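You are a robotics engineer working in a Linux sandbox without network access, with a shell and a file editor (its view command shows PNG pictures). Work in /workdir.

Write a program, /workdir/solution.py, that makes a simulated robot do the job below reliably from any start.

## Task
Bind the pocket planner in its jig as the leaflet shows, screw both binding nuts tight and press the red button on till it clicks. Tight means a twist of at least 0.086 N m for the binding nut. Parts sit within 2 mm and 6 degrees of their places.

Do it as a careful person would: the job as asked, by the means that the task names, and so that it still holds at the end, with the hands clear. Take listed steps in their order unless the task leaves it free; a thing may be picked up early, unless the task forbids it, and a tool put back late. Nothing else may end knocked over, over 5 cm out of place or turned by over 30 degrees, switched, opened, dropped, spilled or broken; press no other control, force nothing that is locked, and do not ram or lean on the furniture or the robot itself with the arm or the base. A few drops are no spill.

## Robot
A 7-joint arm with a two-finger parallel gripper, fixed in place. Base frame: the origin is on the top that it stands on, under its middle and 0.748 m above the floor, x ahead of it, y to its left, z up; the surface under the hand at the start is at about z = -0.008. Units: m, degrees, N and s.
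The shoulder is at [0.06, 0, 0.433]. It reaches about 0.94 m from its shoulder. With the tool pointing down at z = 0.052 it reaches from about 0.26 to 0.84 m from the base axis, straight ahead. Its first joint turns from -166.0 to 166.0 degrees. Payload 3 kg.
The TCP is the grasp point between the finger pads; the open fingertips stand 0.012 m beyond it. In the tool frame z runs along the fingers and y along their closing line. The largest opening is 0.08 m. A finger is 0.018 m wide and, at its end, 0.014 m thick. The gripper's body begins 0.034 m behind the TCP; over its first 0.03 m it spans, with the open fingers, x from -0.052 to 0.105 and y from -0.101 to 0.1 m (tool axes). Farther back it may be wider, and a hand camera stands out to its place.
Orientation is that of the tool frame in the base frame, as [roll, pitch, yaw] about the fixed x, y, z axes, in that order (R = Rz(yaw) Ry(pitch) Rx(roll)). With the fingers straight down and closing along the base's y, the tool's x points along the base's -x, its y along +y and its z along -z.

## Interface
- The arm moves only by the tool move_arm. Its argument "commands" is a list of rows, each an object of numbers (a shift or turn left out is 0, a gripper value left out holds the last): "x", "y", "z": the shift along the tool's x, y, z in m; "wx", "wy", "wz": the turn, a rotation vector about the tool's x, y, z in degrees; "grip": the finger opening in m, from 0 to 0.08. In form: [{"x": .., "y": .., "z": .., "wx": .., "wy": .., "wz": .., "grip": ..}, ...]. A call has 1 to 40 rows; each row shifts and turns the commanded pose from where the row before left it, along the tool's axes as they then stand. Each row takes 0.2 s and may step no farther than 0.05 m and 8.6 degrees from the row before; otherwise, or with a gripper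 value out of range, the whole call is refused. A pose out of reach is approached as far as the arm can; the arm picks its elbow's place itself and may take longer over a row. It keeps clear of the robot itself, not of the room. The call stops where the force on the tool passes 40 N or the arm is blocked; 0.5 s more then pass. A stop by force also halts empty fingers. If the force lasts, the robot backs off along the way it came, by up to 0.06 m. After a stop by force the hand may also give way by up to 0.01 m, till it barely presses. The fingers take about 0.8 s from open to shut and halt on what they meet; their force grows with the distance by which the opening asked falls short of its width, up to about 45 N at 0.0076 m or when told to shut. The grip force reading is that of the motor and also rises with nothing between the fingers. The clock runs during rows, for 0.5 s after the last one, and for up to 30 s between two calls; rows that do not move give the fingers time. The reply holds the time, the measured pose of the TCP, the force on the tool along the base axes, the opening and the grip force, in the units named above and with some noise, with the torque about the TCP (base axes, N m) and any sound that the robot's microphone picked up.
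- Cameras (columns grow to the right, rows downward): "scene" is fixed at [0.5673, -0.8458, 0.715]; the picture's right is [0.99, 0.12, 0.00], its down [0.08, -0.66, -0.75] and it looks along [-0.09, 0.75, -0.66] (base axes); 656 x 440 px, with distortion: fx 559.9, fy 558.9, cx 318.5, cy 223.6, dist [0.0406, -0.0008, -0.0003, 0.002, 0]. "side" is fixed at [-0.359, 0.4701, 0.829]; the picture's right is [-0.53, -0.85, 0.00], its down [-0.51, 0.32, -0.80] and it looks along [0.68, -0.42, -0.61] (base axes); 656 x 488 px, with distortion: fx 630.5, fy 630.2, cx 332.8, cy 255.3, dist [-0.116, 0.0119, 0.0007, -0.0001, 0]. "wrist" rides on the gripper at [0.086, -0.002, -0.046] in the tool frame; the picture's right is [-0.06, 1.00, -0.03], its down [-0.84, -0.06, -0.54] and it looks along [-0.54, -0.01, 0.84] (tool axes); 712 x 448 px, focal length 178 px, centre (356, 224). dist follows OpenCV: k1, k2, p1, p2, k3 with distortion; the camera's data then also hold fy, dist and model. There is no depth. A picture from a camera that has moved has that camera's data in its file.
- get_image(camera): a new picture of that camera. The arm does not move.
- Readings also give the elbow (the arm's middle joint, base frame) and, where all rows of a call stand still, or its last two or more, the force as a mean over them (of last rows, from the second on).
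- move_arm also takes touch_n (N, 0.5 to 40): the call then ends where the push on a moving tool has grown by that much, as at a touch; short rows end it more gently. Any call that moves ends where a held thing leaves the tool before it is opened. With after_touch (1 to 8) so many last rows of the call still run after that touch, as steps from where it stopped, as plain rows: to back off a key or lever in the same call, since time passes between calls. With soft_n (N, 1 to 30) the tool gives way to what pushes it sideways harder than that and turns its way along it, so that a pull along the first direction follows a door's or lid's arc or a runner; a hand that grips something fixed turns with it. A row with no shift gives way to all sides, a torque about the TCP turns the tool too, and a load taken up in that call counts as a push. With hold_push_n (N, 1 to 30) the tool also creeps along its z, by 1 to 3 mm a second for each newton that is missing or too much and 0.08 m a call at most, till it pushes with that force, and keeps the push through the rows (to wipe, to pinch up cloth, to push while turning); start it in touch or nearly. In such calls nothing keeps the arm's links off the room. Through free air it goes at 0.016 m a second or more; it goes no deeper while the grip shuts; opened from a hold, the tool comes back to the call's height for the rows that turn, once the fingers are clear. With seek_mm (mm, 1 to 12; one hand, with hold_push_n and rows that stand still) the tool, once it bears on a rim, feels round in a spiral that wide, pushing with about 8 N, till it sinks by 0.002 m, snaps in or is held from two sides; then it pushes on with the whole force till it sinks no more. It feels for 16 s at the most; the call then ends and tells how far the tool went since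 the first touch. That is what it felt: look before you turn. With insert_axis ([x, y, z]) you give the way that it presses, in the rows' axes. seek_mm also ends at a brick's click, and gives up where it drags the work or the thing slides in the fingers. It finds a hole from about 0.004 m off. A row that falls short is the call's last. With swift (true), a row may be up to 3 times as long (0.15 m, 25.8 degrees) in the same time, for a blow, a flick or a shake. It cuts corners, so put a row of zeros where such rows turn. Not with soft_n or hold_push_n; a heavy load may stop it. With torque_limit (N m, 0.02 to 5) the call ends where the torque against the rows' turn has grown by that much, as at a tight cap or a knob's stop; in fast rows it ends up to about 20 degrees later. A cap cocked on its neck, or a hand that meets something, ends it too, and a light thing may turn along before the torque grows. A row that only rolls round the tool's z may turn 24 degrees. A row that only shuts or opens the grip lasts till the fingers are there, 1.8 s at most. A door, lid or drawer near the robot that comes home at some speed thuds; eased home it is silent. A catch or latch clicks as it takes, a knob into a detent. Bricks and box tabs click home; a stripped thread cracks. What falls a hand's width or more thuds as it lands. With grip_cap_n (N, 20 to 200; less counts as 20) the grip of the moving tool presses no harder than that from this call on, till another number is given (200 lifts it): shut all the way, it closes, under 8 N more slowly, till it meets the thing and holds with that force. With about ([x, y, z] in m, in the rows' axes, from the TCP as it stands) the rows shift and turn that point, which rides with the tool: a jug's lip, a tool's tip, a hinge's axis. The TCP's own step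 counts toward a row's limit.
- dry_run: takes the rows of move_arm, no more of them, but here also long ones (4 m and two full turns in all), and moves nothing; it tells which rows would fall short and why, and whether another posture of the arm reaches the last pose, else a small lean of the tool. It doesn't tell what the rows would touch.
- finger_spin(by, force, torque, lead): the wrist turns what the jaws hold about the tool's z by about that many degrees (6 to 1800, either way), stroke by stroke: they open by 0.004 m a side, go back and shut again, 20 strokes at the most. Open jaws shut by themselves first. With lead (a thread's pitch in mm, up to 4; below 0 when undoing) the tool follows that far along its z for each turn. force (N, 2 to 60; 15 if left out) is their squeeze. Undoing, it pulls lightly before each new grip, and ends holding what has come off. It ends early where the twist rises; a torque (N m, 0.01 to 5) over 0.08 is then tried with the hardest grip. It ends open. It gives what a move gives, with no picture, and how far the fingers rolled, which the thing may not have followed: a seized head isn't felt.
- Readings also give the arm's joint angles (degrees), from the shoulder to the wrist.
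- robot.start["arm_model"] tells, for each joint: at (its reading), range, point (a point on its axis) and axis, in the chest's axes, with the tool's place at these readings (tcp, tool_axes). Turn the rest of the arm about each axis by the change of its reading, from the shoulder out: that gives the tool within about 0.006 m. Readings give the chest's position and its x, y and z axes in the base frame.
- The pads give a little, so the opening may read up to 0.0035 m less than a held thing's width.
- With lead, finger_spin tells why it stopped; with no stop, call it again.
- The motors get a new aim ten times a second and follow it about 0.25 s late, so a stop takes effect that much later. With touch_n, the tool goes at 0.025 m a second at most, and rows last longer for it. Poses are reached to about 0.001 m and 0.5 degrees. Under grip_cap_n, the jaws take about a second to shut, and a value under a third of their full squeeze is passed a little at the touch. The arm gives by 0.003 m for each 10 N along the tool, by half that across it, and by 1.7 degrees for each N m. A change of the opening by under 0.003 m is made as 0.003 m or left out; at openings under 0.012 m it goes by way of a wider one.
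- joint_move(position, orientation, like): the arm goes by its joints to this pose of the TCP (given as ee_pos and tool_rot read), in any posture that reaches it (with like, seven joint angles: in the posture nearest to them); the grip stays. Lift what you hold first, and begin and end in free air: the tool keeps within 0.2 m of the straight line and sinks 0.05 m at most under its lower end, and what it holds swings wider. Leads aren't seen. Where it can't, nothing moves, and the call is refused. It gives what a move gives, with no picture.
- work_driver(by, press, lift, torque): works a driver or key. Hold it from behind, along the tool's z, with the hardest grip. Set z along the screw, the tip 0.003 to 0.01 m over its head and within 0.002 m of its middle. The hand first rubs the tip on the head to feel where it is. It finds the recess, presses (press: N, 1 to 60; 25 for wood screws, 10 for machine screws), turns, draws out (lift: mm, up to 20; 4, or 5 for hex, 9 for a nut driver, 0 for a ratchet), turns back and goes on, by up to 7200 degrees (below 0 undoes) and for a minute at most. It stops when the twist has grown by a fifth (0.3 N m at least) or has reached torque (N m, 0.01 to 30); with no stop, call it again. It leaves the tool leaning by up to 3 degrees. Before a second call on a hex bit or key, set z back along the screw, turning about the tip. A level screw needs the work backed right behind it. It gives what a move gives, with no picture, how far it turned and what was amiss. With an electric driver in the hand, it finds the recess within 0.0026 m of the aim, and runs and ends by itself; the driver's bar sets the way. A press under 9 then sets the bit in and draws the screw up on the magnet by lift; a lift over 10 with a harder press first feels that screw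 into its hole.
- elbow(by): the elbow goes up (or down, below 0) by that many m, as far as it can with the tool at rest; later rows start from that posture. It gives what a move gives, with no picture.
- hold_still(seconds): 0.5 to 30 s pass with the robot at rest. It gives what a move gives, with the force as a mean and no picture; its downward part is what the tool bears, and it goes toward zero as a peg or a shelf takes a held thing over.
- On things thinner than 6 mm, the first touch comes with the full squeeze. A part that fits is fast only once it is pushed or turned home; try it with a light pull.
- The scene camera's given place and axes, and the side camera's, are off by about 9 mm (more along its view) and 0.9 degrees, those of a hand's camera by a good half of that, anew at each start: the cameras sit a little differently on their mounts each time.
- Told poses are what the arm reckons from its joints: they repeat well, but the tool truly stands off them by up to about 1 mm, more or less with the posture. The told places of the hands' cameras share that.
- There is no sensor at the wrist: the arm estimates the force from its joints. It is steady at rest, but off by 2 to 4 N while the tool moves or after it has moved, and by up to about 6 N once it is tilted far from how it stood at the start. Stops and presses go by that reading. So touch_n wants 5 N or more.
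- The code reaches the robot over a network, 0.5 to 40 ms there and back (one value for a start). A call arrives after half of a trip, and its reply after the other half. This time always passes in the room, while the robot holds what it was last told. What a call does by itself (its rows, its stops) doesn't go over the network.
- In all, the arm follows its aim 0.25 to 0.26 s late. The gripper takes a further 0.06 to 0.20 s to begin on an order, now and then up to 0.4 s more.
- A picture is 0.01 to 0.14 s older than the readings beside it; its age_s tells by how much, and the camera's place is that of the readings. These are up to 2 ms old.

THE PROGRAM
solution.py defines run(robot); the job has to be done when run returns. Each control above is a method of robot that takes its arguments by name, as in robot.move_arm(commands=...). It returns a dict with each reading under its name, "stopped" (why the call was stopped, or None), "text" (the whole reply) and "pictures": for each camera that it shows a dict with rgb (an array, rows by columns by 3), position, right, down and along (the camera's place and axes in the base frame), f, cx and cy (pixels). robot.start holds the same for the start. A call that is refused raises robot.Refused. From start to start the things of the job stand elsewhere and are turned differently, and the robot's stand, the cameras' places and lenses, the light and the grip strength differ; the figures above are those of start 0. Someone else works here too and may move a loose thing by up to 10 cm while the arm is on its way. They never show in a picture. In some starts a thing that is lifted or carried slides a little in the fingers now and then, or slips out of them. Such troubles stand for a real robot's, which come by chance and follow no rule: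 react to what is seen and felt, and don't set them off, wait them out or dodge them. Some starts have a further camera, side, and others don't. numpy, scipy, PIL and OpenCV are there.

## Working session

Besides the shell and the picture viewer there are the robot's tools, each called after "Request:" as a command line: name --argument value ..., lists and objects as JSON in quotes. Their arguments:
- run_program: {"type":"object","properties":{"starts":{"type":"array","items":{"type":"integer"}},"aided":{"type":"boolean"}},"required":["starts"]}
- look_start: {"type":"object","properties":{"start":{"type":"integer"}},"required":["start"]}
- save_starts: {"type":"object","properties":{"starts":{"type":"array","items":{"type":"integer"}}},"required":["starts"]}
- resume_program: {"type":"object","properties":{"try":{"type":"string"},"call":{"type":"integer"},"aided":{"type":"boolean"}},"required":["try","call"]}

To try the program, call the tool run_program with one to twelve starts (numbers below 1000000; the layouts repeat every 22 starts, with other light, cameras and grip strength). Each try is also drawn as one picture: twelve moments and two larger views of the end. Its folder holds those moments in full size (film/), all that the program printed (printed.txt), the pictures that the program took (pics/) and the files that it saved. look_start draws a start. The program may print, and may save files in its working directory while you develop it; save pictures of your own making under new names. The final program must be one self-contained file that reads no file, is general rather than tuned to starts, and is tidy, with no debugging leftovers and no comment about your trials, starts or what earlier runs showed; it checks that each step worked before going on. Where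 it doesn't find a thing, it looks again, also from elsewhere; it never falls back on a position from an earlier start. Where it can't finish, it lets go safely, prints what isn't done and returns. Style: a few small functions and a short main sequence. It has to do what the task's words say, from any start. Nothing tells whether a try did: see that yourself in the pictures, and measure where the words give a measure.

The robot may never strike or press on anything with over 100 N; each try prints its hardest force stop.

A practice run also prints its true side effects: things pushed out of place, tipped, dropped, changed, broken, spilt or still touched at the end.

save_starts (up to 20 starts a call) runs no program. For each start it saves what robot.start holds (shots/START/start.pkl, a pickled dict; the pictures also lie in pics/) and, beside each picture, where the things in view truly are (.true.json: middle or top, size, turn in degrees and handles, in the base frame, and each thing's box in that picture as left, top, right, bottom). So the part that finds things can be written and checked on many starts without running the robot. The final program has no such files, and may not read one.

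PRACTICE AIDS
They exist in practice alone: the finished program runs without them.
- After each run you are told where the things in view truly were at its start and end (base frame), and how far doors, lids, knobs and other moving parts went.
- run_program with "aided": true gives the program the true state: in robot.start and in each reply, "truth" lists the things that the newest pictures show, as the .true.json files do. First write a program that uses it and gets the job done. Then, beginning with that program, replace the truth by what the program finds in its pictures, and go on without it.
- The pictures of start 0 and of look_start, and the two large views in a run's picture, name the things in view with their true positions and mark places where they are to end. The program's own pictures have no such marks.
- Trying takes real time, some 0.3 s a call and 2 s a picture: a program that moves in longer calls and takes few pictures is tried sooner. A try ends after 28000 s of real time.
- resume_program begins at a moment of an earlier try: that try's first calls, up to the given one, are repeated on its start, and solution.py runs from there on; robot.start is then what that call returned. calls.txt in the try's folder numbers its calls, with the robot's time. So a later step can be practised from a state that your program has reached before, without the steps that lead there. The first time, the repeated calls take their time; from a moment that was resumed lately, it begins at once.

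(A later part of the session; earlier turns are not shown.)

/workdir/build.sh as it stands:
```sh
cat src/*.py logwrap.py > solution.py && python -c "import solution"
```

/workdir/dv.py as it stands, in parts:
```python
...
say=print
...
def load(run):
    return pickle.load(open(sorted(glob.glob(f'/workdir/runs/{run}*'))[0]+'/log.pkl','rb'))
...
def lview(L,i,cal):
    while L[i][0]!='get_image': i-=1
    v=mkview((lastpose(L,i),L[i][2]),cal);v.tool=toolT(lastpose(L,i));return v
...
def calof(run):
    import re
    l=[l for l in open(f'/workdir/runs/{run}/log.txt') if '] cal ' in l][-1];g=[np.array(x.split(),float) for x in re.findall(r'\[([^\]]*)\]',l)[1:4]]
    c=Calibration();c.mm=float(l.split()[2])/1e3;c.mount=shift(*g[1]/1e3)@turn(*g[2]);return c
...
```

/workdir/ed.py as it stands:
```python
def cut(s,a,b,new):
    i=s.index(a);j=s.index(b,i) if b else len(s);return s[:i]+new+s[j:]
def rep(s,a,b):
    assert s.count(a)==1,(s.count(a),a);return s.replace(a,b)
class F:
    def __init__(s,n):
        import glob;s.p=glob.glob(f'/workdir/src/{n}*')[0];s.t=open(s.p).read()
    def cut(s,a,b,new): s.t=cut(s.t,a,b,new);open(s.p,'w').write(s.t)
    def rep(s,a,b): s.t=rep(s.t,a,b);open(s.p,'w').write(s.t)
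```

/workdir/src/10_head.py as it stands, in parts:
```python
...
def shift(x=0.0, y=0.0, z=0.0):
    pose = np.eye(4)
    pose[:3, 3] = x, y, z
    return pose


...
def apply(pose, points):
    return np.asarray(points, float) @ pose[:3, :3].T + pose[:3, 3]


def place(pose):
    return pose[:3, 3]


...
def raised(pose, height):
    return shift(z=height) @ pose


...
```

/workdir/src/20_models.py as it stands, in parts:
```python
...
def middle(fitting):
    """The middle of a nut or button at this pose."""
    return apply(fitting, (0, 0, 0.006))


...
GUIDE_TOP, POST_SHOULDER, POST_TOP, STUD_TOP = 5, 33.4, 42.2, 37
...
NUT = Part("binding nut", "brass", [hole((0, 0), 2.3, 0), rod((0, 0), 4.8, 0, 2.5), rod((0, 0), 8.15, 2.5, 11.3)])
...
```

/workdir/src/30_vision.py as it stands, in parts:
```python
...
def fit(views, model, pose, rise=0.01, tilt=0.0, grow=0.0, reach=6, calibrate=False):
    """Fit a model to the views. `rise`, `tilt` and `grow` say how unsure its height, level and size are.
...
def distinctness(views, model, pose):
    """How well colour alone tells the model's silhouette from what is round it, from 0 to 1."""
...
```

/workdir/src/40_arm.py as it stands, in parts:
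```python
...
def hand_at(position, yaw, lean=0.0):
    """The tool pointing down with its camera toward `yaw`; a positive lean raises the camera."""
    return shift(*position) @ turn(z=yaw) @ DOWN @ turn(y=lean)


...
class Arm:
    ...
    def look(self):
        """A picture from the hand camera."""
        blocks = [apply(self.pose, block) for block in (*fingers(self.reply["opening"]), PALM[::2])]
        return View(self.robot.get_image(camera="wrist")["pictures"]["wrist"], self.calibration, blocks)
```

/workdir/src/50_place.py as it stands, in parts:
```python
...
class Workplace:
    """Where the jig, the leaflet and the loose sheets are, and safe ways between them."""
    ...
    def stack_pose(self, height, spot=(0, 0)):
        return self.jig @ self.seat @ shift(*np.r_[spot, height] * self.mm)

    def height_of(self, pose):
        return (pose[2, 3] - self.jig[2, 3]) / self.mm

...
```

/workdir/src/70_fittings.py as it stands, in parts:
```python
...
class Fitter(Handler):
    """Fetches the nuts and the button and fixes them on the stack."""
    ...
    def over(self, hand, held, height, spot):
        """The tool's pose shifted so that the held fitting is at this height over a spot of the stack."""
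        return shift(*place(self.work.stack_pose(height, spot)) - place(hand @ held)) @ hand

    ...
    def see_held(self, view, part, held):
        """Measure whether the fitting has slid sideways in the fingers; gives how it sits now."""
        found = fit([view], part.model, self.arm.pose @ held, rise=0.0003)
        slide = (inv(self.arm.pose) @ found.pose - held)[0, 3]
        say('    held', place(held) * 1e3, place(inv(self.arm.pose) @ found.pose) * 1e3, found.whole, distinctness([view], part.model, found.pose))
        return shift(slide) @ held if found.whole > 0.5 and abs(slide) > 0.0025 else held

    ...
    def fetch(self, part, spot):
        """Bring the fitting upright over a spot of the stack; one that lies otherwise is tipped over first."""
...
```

View /workdir/tmp/a.png

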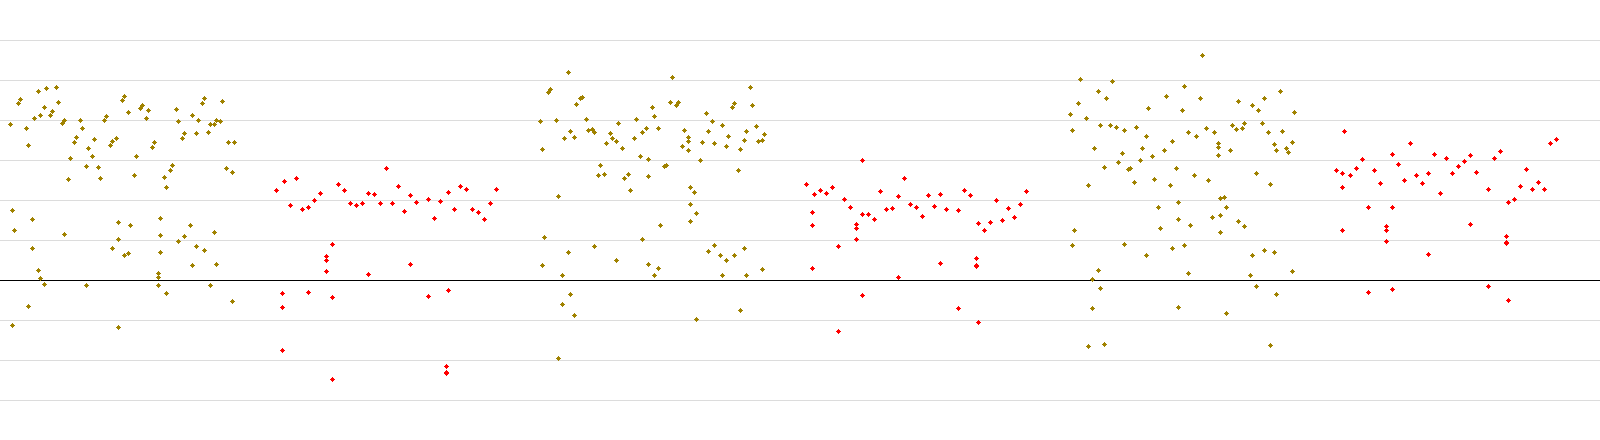

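```bash
cd /workdir && export PYTHONPATH=$PYTHONPATH:.:tmp && cp old/src_047/70* src/ && cat > tmp/e.py <<'E'
from ed import F
f=F('70')
f.rep('work.stack + gap + 2.5','work.stack + gap + 3')
f.rep('''        return distinctness([view], part.model, found.pose) > 0.7 and apart''','''        return plainness(view, part.model, found) > 1.25 and apart''')
f.cut('    def see_held(','    def fetch(','''    def see_held(self, view, part, held):
        """Measure whether the fitting hangs lower in the fingers than was thought; gives how it sits now."""
        pose, eye, plain = self.arm.pose @ held, place(view.pose), partial(plainness, view, part.model)
        found = max((fit([view], part.model, raised(pose, -0.002 * k), rise=0, reach=4) for k in range(4)), key=plain)
        seen, thought = middle(found.pose) - eye, middle(pose) - eye
        lower = thought[2] - seen[2] * norm(thought[:2]) / norm(seen[:2])
        say('    hangs', lower * 1e3, plain(found))
        return inv(self.arm.pose) @ raised(pose, -lower) if plain(found) > 1.25 and lower > 0.001 else held

''')
f.rep('''            goal = shift(*dither) @ shift(*place(work.stack_pose(top + 3, spot)) - place(goal @ held)) @ goal
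''','''            goal = shift(*dither) @ self.over(goal, held, top + 3, spot)
''')
f.rep('''                sunk = top - work.height_of(arm.pose @ held)
''','''                if stirs == 2:
                    held = self.see_held(arm.look(), part, held)
                sunk = top - work.height_of(arm.pose @ held)
''')
f.rep('''    def goals(self, held, spot):''','''    def over(self, hand, held, height, spot):
        """The tool's pose shifted so that the held fitting is at this height over a spot of the stack."""
        return shift(*place(self.work.stack_pose(height, spot)) - place(hand @ held)) @ hand

    def goals(self, held, spot):''')
f.rep('''            hands = [hand_at((0, 0, 0), yaw, tip) for yaw in yaws]
            return [shift(*place(work.stack_pose(POST_TOP + 4, spot)) - place(hand @ held)) @ hand for hand in hands]
''','''            return [self.over(hand_at((0, 0, 0), yaw, tip), held, POST_TOP + 4, spot) for yaw in yaws]
''')
F('30').rep('''def on_rim(''','''def plainness(view, model, found):
    """How plainly a fit shows in a view, by its edges and by its colour, from 0 to 2."""
    return found.whole + distinctness([view], model, found.pose)


def on_rim(''')
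E
python3 tmp/e.py; cat > mt.sh <<'E'
#!/bin/sh
# mt.sh RUNGLOB: mounting digest
for r in runs/$1*; do echo -n "${r#runs/}"; awk '/STATE/{s=1} s&&/== /{printf " |%s",substr($3,1,2)} s&&/ floor /{printf " f%.1f",$4} s&&/ mount /{printf " m%.1f",$3} s&&/TROUBLE/{printf " [%s]",$0} s&&/ hangs /{printf " h%.1f",$3} END{print ""}' $r/log.txt; done
E
cat > tmp/k9.py <<'E'
from dv import *
run='047_start183';L=load(run);c=calof(run)
for i in 538,548:
    v=lview(L,i,c)
    class A: calibration=c;pose=v.tool
    F=Fitter(Workplace(A));held=inv(v.tool)@shift(*apply(v.tool,(.0003,0,.0141)));print(place(F.see_held(v,NUT,held)))
E
python3 tmp/k9.py; sh build.sh && python3 lint.py; cat ev2.sh
```

```text
    hangs 3.2717390288092214 1.6535719470328147
[0.    0.    0.017]
    hangs 3.1049816087855633 1.7228561492186656
[ 0.    -0.     0.017]
unused truth_now
no attr Handler see_held 1286
#!/bin/sh
# ev2.sh RUN [from to]: only the steps in which something special happened
awk -v a=${2:-0} -v b=${3:-99999} '{n=substr($1,2)+0} /^\[/ && n>=a && n<=b' runs/$1/log.txt | sed 's/ @.*//' | grep -E '==|plan|drag|stroke|TROUBLE|blocked|DROP|GIVEUP|tamp|passed|limit' | grep -v 'TROUBLE dropped' | sed -E 's/ +/ /g; s/(side|offset|lean|roll)=//g; s/, /,/g; s/Grasp//; s/[-0-9.]+e-[0-9]+/0/g; s/(r 0\.[0-9][0-9])[0-9]*/\1/; s/r 0\./r/; s/\.[0-9]*//g; s/-0\b/0/g; s/\[ /[/g; s/ \]/]/g; s/ tilt / t/; s/ z / z/' | awk '/==/{if(s&&sp)print s;s=$0;sp=0;next}{x=$0;sub(/^\[[0-9]+\]/,"",x);s=s";"substr(x,1,70)} /drag|TROUBLE|blocked|DROP|GIVEUP|tamp|passed|ROUGH|limit/{sp=1} END{if(sp)print s}'
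```

Request:
run_program --starts '[194,195,196,197,198,199,200,201,202,203,204,205]'

```text
start 194: the program ran to its end; ended at 1204 s after 607 calls; force stops 0; side effects: none; picture: runs/049_start194/film.png
truly, at the start (base frame, m): binding jig middle [0.479, 0.238, 0.017], turned -9.0 degrees; back cover middle [0.334, 0.081, 0.03], turned 10.0 degrees; page block middle [0.192, 0.318, 0.017], turned -1.0 degrees; pink divider middle [0.729, 0.214, 0.016], turned -169.0 degrees; page block middle [0.276, 0.309, 0.017], turned -1.0 degrees; purple divider middle [0.682, 0.053, 0.016], turned 32.0 degrees; page block middle [0.363, 0.307, 0.017], turned 178.0 degrees; green divider middle [0.77, 0.081, 0.016], turned 21.0 degrees; page block middle [0.176, 0.189, 0.017], turned -9.0 degrees; yellow divider middle [0.649, 0.18, 0.016], turned 0.0 degrees; page block middle [0.844, 0.104, 0.017], turned 21.0 degrees; orange divider middle [0.809, 0.226, 0.016], turned 18.0 degrees; front cover middle [0.263, 0.178, 0.018], turned -9.0 degrees; binding nut middle [0.444, 0.06, 0.013], turned -154.0 degrees; binding nut middle [0.492, 0.077, 0.013], turned -28.0 degrees; cover button middle [0.56, 0.051, 0.012], turned 117.0 degrees
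truly, at the end (base frame, m): binding jig middle [0.479, 0.238, 0.017], turned -9.0 degrees; back cover middle [0.48, 0.238, 0.051], turned -9.0 degrees; page block middle [0.48, 0.238, 0.045], turned -9.0 degrees; pink divider middle [0.479, 0.234, 0.037], turned -9.0 degrees; page block middle [0.48, 0.238, 0.04], turned -9.0 degrees; purple divider middle [0.479, 0.235, 0.042], turned -9.0 degrees; page block middle [0.479, 0.238, 0.034], turned -9.0 degrees; green divider middle [0.478, 0.235, 0.048], turned -9.0 degrees; page block middle [0.479, 0.239, 0.057], turned -9.0 degrees; yellow divider middle [0.478, 0.234, 0.054], turned -9.0 degrees; page block middle [0.479, 0.238, 0.051], turned -9.0 degrees; orange divider middle [0.478, 0.234, 0.06], turned -9.0 degrees; front cover middle [0.48, 0.238, 0.064], turned -9.0 degrees; binding nut middle [0.465, 0.272, 0.069], turned -23.0 degrees; binding nut middle [0.455, 0.21, 0.069], turned -74.0 degrees; cover button middle [0.492, 0.237, 0.069], turned -66.0 degrees
The planner is bound.

start 195: the program ran to its end; ended at 1576 s after 827 calls; force stops 0; side effects: none; picture: runs/049_start195/film.png
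truly, at the start (base frame, m): binding jig middle [0.388, 0.378, 0.014], turned -7.0 degrees; back cover middle [0.238, 0.275, 0.034], turned 178.0 degrees; page block middle [0.725, 0.261, 0.015], turned 32.0 degrees; pink divider middle [0.545, 0.251, 0.014], turned 10.0 degrees; page block middle [0.154, 0.407, 0.015], turned 5.0 degrees; purple divider middle [0.639, 0.397, 0.014], turned 148.0 degrees; page block middle [0.245, 0.409, 0.015], turned -168.0 degrees; green divider middle [0.548, 0.399, 0.014], turned 169.0 degrees; page block middle [0.071, 0.262, 0.015], turned -8.0 degrees; yellow divider middle [0.63, 0.256, 0.014], turned 15.0 degrees; page block middle [0.16, 0.266, 0.015], turned 174.0 degrees; orange divider middle [0.721, 0.395, 0.014], turned 156.0 degrees; front cover middle [0.066, 0.4, 0.017], turned -7.0 degrees; binding nut middle [0.367, 0.237, 0.011], turned -16.0 degrees; binding nut middle [0.455, 0.2, 0.006], turned -3.0 degrees; cover button middle [0.401, 0.248, 0.01], turned -2.0 degrees
truly, at the end (base frame, m): binding jig middle [0.388, 0.378, 0.014], turned -7.0 degrees; back cover middle [0.388, 0.378, 0.046], turned -6.0 degrees; page block middle [0.387, 0.378, 0.041], turned -6.0 degrees; pink divider middle [0.387, 0.374, 0.033], turned -6.0 degrees; page block middle [0.388, 0.378, 0.035], turned -6.0 degrees; purple divider middle [0.387, 0.374, 0.038], turned -6.0 degrees; page block middle [0.388, 0.378, 0.03], turned -6.0 degrees; green divider middle [0.387, 0.374, 0.044], turned -6.0 degrees; page block middle [0.387, 0.378, 0.052], turned -6.0 degrees; yellow divider middle [0.387, 0.374, 0.049], turned -6.0 degrees; page block middle [0.387, 0.378, 0.046], turned -6.0 degrees; orange divider middle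 [0.387, 0.374, 0.055], turned -6.0 degrees; front cover middle [0.387, 0.378, 0.058], turned -6.0 degrees; binding nut middle [0.372, 0.409, 0.064], turned -69.0 degrees; binding nut middle [0.366, 0.351, 0.064], turned -4.0 degrees; cover button middle [0.399, 0.377, 0.063], turned -18.0 degrees
page block: it slipped out of the fingers
The planner is bound.

start 196: the program ran to its end; ended at 1348 s after 746 calls; force stops 0; side effects: none; picture: runs/049_start196/film.png
truly, at the start (base frame, m): binding jig middle [0.323, 0.322, 0.016], turned -88.0 degrees; back cover middle [0.14, 0.463, 0.029], turned -47.0 degrees; page block middle [0.306, 0.695, 0.017], turned 114.0 degrees; pink divider middle [0.406, -0.002, 0.016], turned 119.0 degrees; page block middle [0.317, 0.612, 0.017], turned 120.0 degrees; purple divider middle [0.249, 0.037, 0.016], turned -69.0 degrees; page block middle [0.33, 0.523, 0.017], turned 106.0 degrees; green divider middle [0.219, 0.114, 0.016], turned -73.0 degrees; page block middle [0.272, -0.046, 0.017], turned -56.0 degrees; yellow divider middle [0.355, 0.158, 0.016], turned 87.0 degrees; page block middle [0.189, 0.592, 0.017], turned -63.0 degrees; orange divider middle [0.38, 0.073, 0.016], turned -64.0 degrees; front cover middle [0.175, 0.683, 0.018], turned -77.0 degrees; binding nut middle [0.16, 0.346, 0.014], turned 46.0 degrees; binding nut middle [0.164, 0.23, 0.014], turned -134.0 degrees; cover button middle [0.172, 0.268, 0.013], turned 12.0 degrees
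truly, at the end (base frame, m): binding jig middle [0.323, 0.322, 0.016], turned -88.0 degrees; back cover middle [0.324, 0.322, 0.048], turned -88.0 degrees; page block middle [0.324, 0.323, 0.049], turned -88.0 degrees; pink divider middle [0.319, 0.322, 0.035], turned -88.0 degrees; page block middle [0.323, 0.322, 0.038], turned -88.0 degrees; purple divider middle [0.319, 0.323, 0.04], turned -88.0 degrees; page block middle [0.324, 0.322, 0.032], turned -88.0 degrees; green divider middle [0.32, 0.323, 0.046], turned -88.0 degrees; page block middle [0.324, 0.323, 0.054], turned -88.0 degrees; yellow divider middle [0.32, 0.323, 0.051], turned -88.0 degrees; page block middle [0.324, 0.323, 0.043], turned -88.0 degrees; orange divider middle [0.32, 0.323, 0.057], turned -88.0 degrees; front cover middle [0.324, 0.322, 0.061], turned -88.0 degrees; binding nut middle [0.353, 0.342, 0.066], turned 10.0 degrees; binding nut middle [0.294, 0.34, 0.066], turned 92.0 degrees; cover button middle [0.324, 0.31, 0.065], turned 10.0 degrees
page block: it slipped out of the fingers
page block: it slipped out of the fingers
yellow divider: it slipped out of the fingers
The planner is bound.

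start 197: the program ran to its end; ended at 1269 s after 610 calls; force stops 0; side effects: none; picture: runs/049_start197/film.png
truly, at the start (base frame, m): binding jig middle [0.347, 0.305, 0.008], turned -95.0 degrees; back cover middle [0.179, 0.516, 0.022], turned -116.0 degrees; page block middle [0.395, 0.69, 0.008], turned 90.0 degrees; pink divider middle [0.395, 0.076, 0.007], turned -99.0 degrees; page block middle [0.39, 0.612, 0.008], turned -97.0 degrees; purple divider middle [0.269, 0.163, 0.007], turned -92.0 degrees; page block middle [0.389, 0.528, 0.008], turned 81.0 degrees; green divider middle [0.268, 0.075, 0.007], turned 87.0 degrees; page block middle [0.26, -0.01, 0.008], turned 86.0 degrees; yellow divider middle [0.403, 0.155, 0.007], turned 84.0 degrees; page block middle [0.259, 0.62, 0.008], turned -87.0 degrees; orange divider middle [0.398, -0.012, 0.007], turned 95.0 degrees; front cover middle [0.259, 0.702, 0.009], turned 91.0 degrees; binding nut middle [0.18, 0.357, -0.004], turned -71.0 degrees; binding nut middle [0.231, 0.4, 0.004], turned -175.0 degrees; cover button middle [0.226, 0.308, 0.003], turned 107.0 degrees
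truly, at the end (base frame, m): binding jig middle [0.348, 0.304, 0.008], turned -95.0 degrees; back cover middle [0.348, 0.304, 0.042], turned -94.0 degrees; page block middle [0.348, 0.304, 0.043], turned -94.0 degrees; pink divider middle [0.344, 0.305, 0.028], turned -94.0 degrees; page block middle [0.348, 0.304, 0.031], turned -95.0 degrees; purple divider middle [0.344, 0.305, 0.034], turned -94.0 degrees; page block middle [0.348, 0.304, 0.025], turned -94.0 degrees; green divider middle [0.343, 0.305, 0.04], turned -94.0 degrees; page block middle [0.348, 0.305, 0.048], turned -94.0 degrees; yellow divider middle [0.344, 0.305, 0.046], turned -95.0 degrees; page block middle [0.348, 0.304, 0.037], turned -94.0 degrees; orange divider middle [0.343, 0.304, 0.051], turned -94.0 degrees; front cover middle [0.347, 0.304, 0.056], turned -95.0 degrees; binding nut middle [0.381, 0.322, 0.061], turned 39.0 degrees; binding nut middle [0.318, 0.327, 0.061], turned -55.0 degrees; cover button middle [0.346, 0.292, 0.06], turned 111.0 degrees
The planner is bound.

start 198: the program ran to its end; ended at 1270 s after 609 calls; force stops 0; side effects: none; picture: runs/049_start198/film.png
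truly, at the start (base frame, m): binding jig middle [0.551, -0.026, 0.008], turned 133.0 degrees; back cover middle [0.308, -0.072, 0.025], turned 53.0 degrees; page block middle [0.743, -0.358, 0.011], turned 9.0 degrees; pink divider middle [0.805, -0.226, 0.009], turned 124.0 degrees; page block middle [0.387, 0.143, 0.011], turned -52.0 degrees; purple divider middle [0.721, -0.189, 0.009], turned 145.0 degrees; page block middle [0.457, 0.074, 0.011], turned -54.0 degrees; green divider middle [0.646, -0.143, 0.009], turned 151.0 degrees; page block middle [0.32, 0.198, 0.011], turned -53.0 degrees; yellow divider middle [0.654, -0.32, 0.009], turned 175.0 degrees; page block middle [0.214, 0.089, 0.011], turned -51.0 degrees; orange divider middle [0.573, -0.269, 0.009], turned 143.0 degrees; front cover middle [0.282, 0.034, 0.012], turned 122.0 degrees; binding nut middle [0.403, -0.189, 0.005], turned 105.0 degrees; binding nut middle [0.479, -0.206, 0.005], turned 70.0 degrees; cover button middle [0.435, -0.199, 0.004], turned 133.0 degrees
truly, at the end (base frame, m): binding jig middle [0.551, -0.026, 0.008], turned 133.0 degrees; back cover middle [0.551, -0.026, 0.04], turned -47.0 degrees; page block middle [0.551, -0.025, 0.04], turned -47.0 degrees; pink divider middle [0.548, -0.029, 0.027], turned -47.0 degrees; page block middle [0.551, -0.026, 0.029], turned -47.0 degrees; purple divider middle [0.548, -0.029, 0.032], turned -47.0 degrees; page block middle [0.551, -0.026, 0.024], turned -47.0 degrees; green divider middle [0.548, -0.029, 0.037], turned -47.0 degrees; page block middle [0.551, -0.026, 0.035], turned -47.0 degrees; yellow divider middle [0.548, -0.028, 0.043], turned -47.0 degrees; page block middle [0.55, -0.026, 0.046], turned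 -47.0 degrees; orange divider middle [0.548, -0.028, 0.048], turned -47.0 degrees; front cover middle [0.551, -0.026, 0.052], turned -47.0 degrees; binding nut middle [0.56, 0.008, 0.057], turned -23.0 degrees; binding nut middle [0.517, -0.032, 0.057], turned 103.0 degrees; cover button middle [0.559, -0.035, 0.057], turned -65.0 degrees
The planner is bound.

start 199: the program ran to its end; ended at 1213 s after 589 calls; force stops 0; side effects: none; picture: runs/049_start199/film.png
truly, at the start (base frame, m): binding jig middle [0.524, -0.124, 0.011], turned 130.0 degrees; back cover middle [0.264, -0.076, 0.027], turned 119.0 degrees; page block middle [0.34, 0.17, 0.012], turned 114.0 degrees; pink divider middle [0.568, -0.367, 0.01], turned -51.0 degrees; page block middle [0.384, 0.092, 0.012], turned 117.0 degrees; purple divider middle [0.508, -0.302, 0.01], turned 132.0 degrees; page block middle [0.629, -0.431, 0.012], turned -53.0 degrees; green divider middle [0.672, -0.285, 0.01], turned -67.0 degrees; page block middle [0.227, 0.094, 0.012], turned 121.0 degrees; yellow divider middle [0.622, -0.212, 0.01], turned -73.0 degrees; page block middle [0.438, 0.028, 0.012], turned 122.0 degrees; orange divider middle [0.732, -0.347, 0.01], turned -72.0 degrees; front cover middle [0.271, 0.022, 0.013], turned -54.0 degrees; binding nut middle [0.336, -0.189, 0.007], turned -145.0 degrees; binding nut middle [0.372, -0.254, 0.007], turned 0.0 degrees; cover button middle [0.401, -0.275, 0.006], turned -33.0 degrees
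truly, at the end (base frame, m): binding jig middle [0.524, -0.123, 0.011], turned 131.0 degrees; back cover middle [0.524, -0.124, 0.044], turned -49.0 degrees; page block middle [0.524, -0.124, 0.045], turned -49.0 degrees; pink divider middle [0.52, -0.126, 0.03], turned -49.0 degrees; page block middle [0.524, -0.124, 0.033], turned -49.0 degrees; purple divider middle [0.521, -0.126, 0.036], turned -49.0 degrees; page block middle [0.523, -0.123, 0.039], turned -49.0 degrees; green divider middle [0.52, -0.126, 0.042], turned -49.0 degrees; page block middle [0.523, -0.123, 0.05], turned -49.0 degrees; yellow divider middle [0.52, -0.126, 0.048], turned -49.0 degrees; page block middle [0.524, -0.124, 0.028], turned -49.0 degrees; orange divider middle [0.52, -0.126, 0.053], turned -49.0 degrees; front cover middle [0.524, -0.123, 0.057], turned -49.0 degrees; binding nut middle [0.488, -0.129, 0.063], turned -97.0 degrees; binding nut middle [0.534, -0.088, 0.063], turned 87.0 degrees; cover button middle [0.532, -0.133, 0.062], turned 145.0 degrees
The planner is bound.

start 200: the program ran to its end; ended at 1377 s after 623 calls; force stops 0; side effects: none; picture: runs/049_start200/film.png
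truly, at the start (base frame, m): binding jig middle [0.47, 0.03, 0.012], turned -139.0 degrees; back cover middle [0.467, 0.334, 0.027], turned -121.0 degrees; page block middle [0.721, 0.276, 0.012], turned -141.0 degrees; pink divider middle [0.336, -0.147, 0.01], turned -106.0 degrees; page block middle [0.193, -0.192, 0.012], turned 81.0 degrees; purple divider middle [0.237, -0.035, 0.01], turned -105.0 degrees; page block middle [0.59, 0.179, 0.012], turned -146.0 degrees; green divider middle [0.219, -0.109, 0.01], turned 80.0 degrees; page block middle [0.651, 0.228, 0.012], turned 30.0 degrees; yellow divider middle [0.362, -0.076, 0.01], turned -109.0 degrees; page block middle [0.578, 0.328, 0.012], turned 25.0 degrees; orange divider middle [0.316, -0.226, 0.01], turned -115.0 degrees; front cover middle [0.639, 0.379, 0.013], turned 22.0 degrees; binding nut middle [0.383, 0.166, 0.008], turned 2.0 degrees; binding nut middle [0.301, 0.14, 0.008], turned 143.0 degrees; cover button middle [0.345, 0.168, 0.007], turned 74.0 degrees
truly, at the end (base frame, m): binding jig middle [0.527, 0.056, 0.012], turned -136.0 degrees; back cover middle [0.528, 0.056, 0.047], turned -136.0 degrees; page block middle [0.527, 0.056, 0.047], turned -136.0 degrees; pink divider middle [0.524, 0.059, 0.033], turned -136.0 degrees; page block middle [0.527, 0.056, 0.053], turned -136.0 degrees; purple divider middle [0.524, 0.059, 0.039], turned -136.0 degrees; page block middle [0.527, 0.056, 0.03], turned -136.0 degrees; green divider middle [0.525, 0.058, 0.044], turned -136.0 degrees; page block middle [0.527, 0.056, 0.036], turned -136.0 degrees; yellow divider middle [0.524, 0.059, 0.05], turned -136.0 degrees; page block middle [0.527, 0.056, 0.041], turned -136.0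 degrees; orange divider middle [0.525, 0.059, 0.056], turned -136.0 degrees; front cover middle [0.528, 0.055, 0.06], turned -136.0 degrees; binding nut middle [0.564, 0.047, 0.066], turned 71.0 degrees; binding nut middle [0.52, 0.093, 0.066], turned -163.0 degrees; cover button middle [0.519, 0.047, 0.065], turned -87.0 degrees
The planner is bound.

start 201: the program ran to its end; ended at 1538 s after 718 calls; force stops 0; side effects: none; picture: runs/049_start201/film.png
truly, at the start (base frame, m): binding jig middle [0.387, 0.348, 0.016], turned 3.0 degrees; back cover middle [0.25, 0.186, 0.031], turned 161.0 degrees; page block middle [0.064, 0.397, 0.018], turned -14.0 degrees; pink divider middle [0.531, 0.233, 0.017], turned -175.0 degrees; page block middle [0.152, 0.393, 0.018], turned 163.0 degrees; purple divider middle [0.599, 0.381, 0.017], turned 28.0 degrees; page block middle [0.706, 0.251, 0.018], turned 11.0 degrees; green divider middle [0.512, 0.377, 0.017], turned 9.0 degrees; page block middle [0.057, 0.258, 0.018], turned -171.0 degrees; yellow divider middle [0.697, 0.392, 0.017], turned -140.0 degrees; page block middle [0.155, 0.251, 0.018], turned 172.0 degrees; orange divider middle [0.622, 0.243, 0.017], turned -161.0 degrees; front cover middle [0.241, 0.401, 0.019], turned 155.0 degrees; binding nut middle [0.357, 0.185, 0.014], turned -23.0 degrees; binding nut middle [0.406, 0.201, 0.014], turned 7.0 degrees; cover button middle [0.438, 0.184, 0.013], turned -97.0 degrees
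truly, at the end (base frame, m): binding jig middle [0.387, 0.348, 0.016], turned 3.0 degrees; back cover middle [0.387, 0.348, 0.048], turned 3.0 degrees; page block middle [0.386, 0.349, 0.038], turned 4.0 degrees; pink divider middle [0.387, 0.344, 0.035], turned 4.0 degrees; page block middle [0.386, 0.348, 0.032], turned 4.0 degrees; purple divider middle [0.387, 0.344, 0.041], turned 4.0 degrees; page block middle [0.386, 0.348, 0.043], turned 4.0 degrees; green divider middle [0.387, 0.344, 0.046], turned 3.0 degrees; page block middle [0.386, 0.349, 0.054], turned 4.0 degrees; yellow divider middle [0.387, 0.345, 0.052], turned 4.0 degrees; page block middle [0.387, 0.348, 0.049], turned 3.0 degrees; orange divider middle [0.387, 0.345, 0.057], turned 4.0 degrees; front cover middle [0.387, 0.348, 0.061], turned 3.0 degrees; binding nut middle [0.37, 0.317, 0.066], turned 99.0 degrees; binding nut middle [0.366, 0.377, 0.066], turned 33.0 degrees; cover button middle [0.399, 0.349, 0.065], turned 81.0 degrees
yellow divider: it slipped out of the fingers
orange divider: it slipped out of the fingers
binding nut: it slipped out of the fingers
The planner is bound.

start 202: the program ran to its end; ended at 1332 s after 700 calls; force stops 0; side effects: none; picture: runs/049_start202/film.png
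truly, at the start (base frame, m): binding jig middle [0.45, 0.393, 0.008], turned 5.0 degrees; back cover middle [0.328, 0.251, 0.028], turned -84.0 degrees; page block middle [0.125, 0.4, 0.008], turned 16.0 degrees; pink divider middle [0.602, 0.411, 0.007], turned -180.0 degrees; page block middle [0.14, 0.271, 0.008], turned 6.0 degrees; purple divider middle [0.624, 0.266, 0.007], turned -9.0 degrees; page block middle [0.298, 0.417, 0.008], turned 12.0 degrees; green divider middle [0.704, 0.284, 0.007], turned -6.0 degrees; page block middle [0.789, 0.299, 0.008], turned 8.0 degrees; yellow divider middle [0.773, 0.432, 0.007], turned -176.0 degrees; page block middle [0.226, 0.274, 0.008], turned -175.0 degrees; orange divider middle [0.691, 0.422, 0.007], turned -167.0 degrees; front cover middle [0.213, 0.406, 0.009], turned -2.0 degrees; binding nut middle [0.422, 0.23, 0.004], turned -16.0 degrees; binding nut middle [0.55, 0.246, -0.004], turned 129.0 degrees; cover button middle [0.495, 0.213, 0.003], turned -151.0 degrees
truly, at the end (base frame, m): binding jig middle [0.45, 0.393, 0.008], turned 5.0 degrees; back cover middle [0.451, 0.392, 0.041], turned 5.0 degrees; page block middle [0.451, 0.392, 0.036], turned 5.0 degrees; pink divider middle [0.451, 0.388, 0.028], turned 5.0 degrees; page block middle [0.45, 0.392, 0.048], turned 5.0 degrees; purple divider middle [0.451, 0.388, 0.033], turned 5.0 degrees; page block middle [0.451, 0.392, 0.025], turned 5.0 degrees; green divider middle [0.451, 0.388, 0.039], turned 5.0 degrees; page block middle [0.451, 0.393, 0.042], turned 6.0 degrees; yellow divider middle [0.451, 0.389, 0.045], turned 6.0 degrees; page block middle [0.451, 0.392, 0.031], turned 5.0 degrees; orange divider middle [0.451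, 0.389, 0.051], turned 5.0 degrees; front cover middle [0.45, 0.393, 0.055], turned 5.0 degrees; binding nut middle [0.429, 0.421, 0.06], turned -41.0 degrees; binding nut middle [0.434, 0.359, 0.06], turned -22.0 degrees; cover button middle [0.463, 0.394, 0.059], turned 35.0 degrees
page block: it slipped out of the fingers
The planner is bound.

start 203: the program ran to its end; ended at 1406 s after 684 calls; force stops 0; side effects: none; picture: runs/049_start203/film.png
truly, at the start (base frame, m): binding jig middle [0.334, -0.434, 0.011], turned -103.0 degrees; back cover middle [0.244, -0.27, 0.031], turned 95.0 degrees; page block middle [0.217, -0.762, 0.011], turned 115.0 degrees; pink divider middle [0.194, -0.596, 0.01], turned 92.0 degrees; page block middle [0.377, -0.172, 0.011], turned 88.0 degrees; purple divider middle [0.327, -0.579, 0.01], turned -104.0 degrees; page block middle [0.382, -0.259, 0.011], turned 104.0 degrees; green divider middle [0.204, -0.677, 0.01], turned 107.0 degrees; page block middle [0.228, -0.101, 0.011], turned 99.0 degrees; yellow divider middle [0.34, -0.665, 0.01], turned -92.0 degrees; page block middle [0.364, -0.087, 0.011], turned 98.0 degrees; orange divider middle [0.346, -0.754, 0.01], turned 102.0 degrees; front cover middle [0.238, -0.189, 0.013], turned 106.0 degrees; binding nut middle [0.152, -0.365, 0.007], turned -30.0 degrees; binding nut middle [0.171, -0.395, 0.007], turned 171.0 degrees; cover button middle [0.148, -0.444, 0.006], turned -173.0 degrees
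truly, at the end (base frame, m): binding jig middle [0.334, -0.435, 0.011], turned -103.0 degrees; back cover middle [0.335, -0.434, 0.045], turned -103.0 degrees; page block middle [0.335, -0.434, 0.04], turned -103.0 degrees; pink divider middle [0.33, -0.434, 0.031], turned -103.0 degrees; page block middle [0.335, -0.435, 0.034], turned -103.0 degrees; purple divider middle [0.33, -0.434, 0.037], turned -103.0 degrees; page block middle [0.335, -0.435, 0.028], turned -103.0 degrees; green divider middle [0.33, -0.433, 0.043], turned -102.0 degrees; page block middle [0.334, -0.434, 0.051], turned -102.0 degrees; yellow divider middle [0.331, -0.433, 0.049], turned -102.0 degrees; page block middle [0.335, -0.434, 0.046], turned -102.0 degrees; orange divider middle [0.33, -0.434, 0.054], turned -102.0 degrees; front cover middle [0.335, -0.434, 0.059], turned -102.0 degrees; binding nut middle [0.308, -0.408, 0.064], turned -11.0 degrees; binding nut middle [0.37, -0.422, 0.064], turned 11.0 degrees; cover button middle [0.332, -0.447, 0.063], turned -2.0 degrees
The planner is bound.

start 204: the program ran to its end; ended at 1223 s after 575 calls; force stops 0; side effects: none; picture: runs/049_start204/film.png
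truly, at the start (base frame, m): binding jig middle [0.262, 0.355, 0.009], turned -89.0 degrees; back cover middle [0.171, 0.498, 0.03], turned -156.0 degrees; page block middle [0.286, 0.695, 0.012], turned 115.0 degrees; pink divider middle [0.345, 0.115, 0.011], turned -79.0 degrees; page block middle [0.213, 0.018, 0.012], turned -100.0 degrees; purple divider middle [0.192, 0.191, 0.011], turned -91.0 degrees; page block middle [0.307, 0.52, 0.012], turned -82.0 degrees; green divider middle [0.203, 0.108, 0.011], turned 82.0 degrees; page block middle [0.142, 0.678, 0.012], turned -96.0 degrees; yellow divider middle [0.355, 0.024, 0.011], turned -88.0 degrees; page block middle [0.148, 0.591, 0.012], turned -73.0 degrees; orange divider middle [0.332, 0.209, 0.011], turned -90.0 degrees; front cover middle [0.29, 0.611, 0.013], turned -79.0 degrees; binding nut middle [0.107, 0.378, 0.007], turned -114.0 degrees; binding nut middle [0.126, 0.293, 0.007], turned 173.0 degrees; cover button middle [0.107, 0.341, 0.006], turned -158.0 degrees
truly, at the end (base frame, m): binding jig middle [0.263, 0.355, 0.009], turned -89.0 degrees; back cover middle [0.263, 0.354, 0.041], turned -88.0 degrees; page block middle [0.263, 0.354, 0.036], turned -88.0 degrees; pink divider middle [0.26, 0.355, 0.028], turned -89.0 degrees; page block middle [0.264, 0.355, 0.047], turned -88.0 degrees; purple divider middle [0.259, 0.355, 0.033], turned -89.0 degrees; page block middle [0.263, 0.354, 0.025], turned -88.0 degrees; green divider middle [0.259, 0.354, 0.039], turned -88.0 degrees; page block middle [0.263, 0.354, 0.041], turned -88.0 degrees; yellow divider middle [0.26, 0.355, 0.044], turned -88.0 degrees; page block middle [0.263, 0.355, 0.031], turned -89.0 degrees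; orange divider middle [0.26, 0.354, 0.049], turned -88.0 degrees; front cover middle [0.264, 0.354, 0.053], turned -88.0 degrees; binding nut middle [0.234, 0.372, 0.058], turned -55.0 degrees; binding nut middle [0.292, 0.374, 0.058], turned -17.0 degrees; cover button middle [0.264, 0.343, 0.058], turned -169.0 degrees
The planner is bound.

start 205: the program ran to its end; ended at 1380 s after 697 calls; force stops 0; side effects: none; picture: runs/049_start205/film.png
truly, at the start (base frame, m): binding jig middle [0.533, -0.07, 0.011], turned -56.0 degrees; back cover middle [0.317, -0.105, 0.026], turned 166.0 degrees; page block middle [0.673, -0.405, 0.012], turned -55.0 degrees; pink divider middle [0.649, -0.199, 0.011], turned 123.0 degrees; page block middle [0.369, 0.102, 0.012], turned -54.0 degrees; purple divider middle [0.609, -0.35, 0.011], turned -40.0 degrees; page block middle [0.44, 0.049, 0.012], turned 140.0 degrees; green divider middle [0.552, -0.291, 0.011], turned -39.0 degrees; page block middle [0.225, 0.055, 0.012], turned 140.0 degrees; yellow divider middle [0.706, -0.247, 0.011], turned 130.0 degrees; page block middle [0.289, 0.006, 0.012], turned 134.0 degrees; orange divider middle [0.767, -0.309, 0.011], turned 157.0 degrees; front cover middle [0.306, 0.154, 0.014], turned -47.0 degrees; binding nut middle [0.389, -0.138, 0.009], turned -22.0 degrees; binding nut middle [0.449, -0.187, 0.009], turned -131.0 degrees; cover button middle [0.403, -0.175, 0.008], turned 134.0 degrees
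truly, at the end (base frame, m): binding jig middle [0.533, -0.07, 0.011], turned -56.0 degrees; back cover middle [0.533, -0.07, 0.043], turned -56.0 degrees; page block middle [0.533, -0.069, 0.038], turned -56.0 degrees; pink divider middle [0.53, -0.072, 0.03], turned -56.0 degrees; page block middle [0.532, -0.07, 0.033], turned -56.0 degrees; purple divider middle [0.53, -0.071, 0.035], turned -56.0 degrees; page block middle [0.533, -0.069, 0.027], turned -56.0 degrees; green divider middle [0.529, -0.072, 0.041], turned -56.0 degrees; page block middle [0.532, -0.069, 0.049], turned -56.0 degrees; yellow divider middle [0.529, -0.071, 0.046], turned -56.0 degrees; page block middle [0.533, -0.069, 0.044], turned -56.0 degrees; orange divider middle [0.529, -0.072, 0.052], turned -56.0 degrees; front cover middle [0.533, -0.069, 0.055], turned -55.0 degrees; binding nut middle [0.547, -0.038, 0.061], turned 97.0 degrees; binding nut middle [0.498, -0.071, 0.061], turned -33.0 degrees; cover button middle [0.54, -0.079, 0.06], turned 100.0 degrees
back cover: it slipped out of the fingers
The planner is bound.
```

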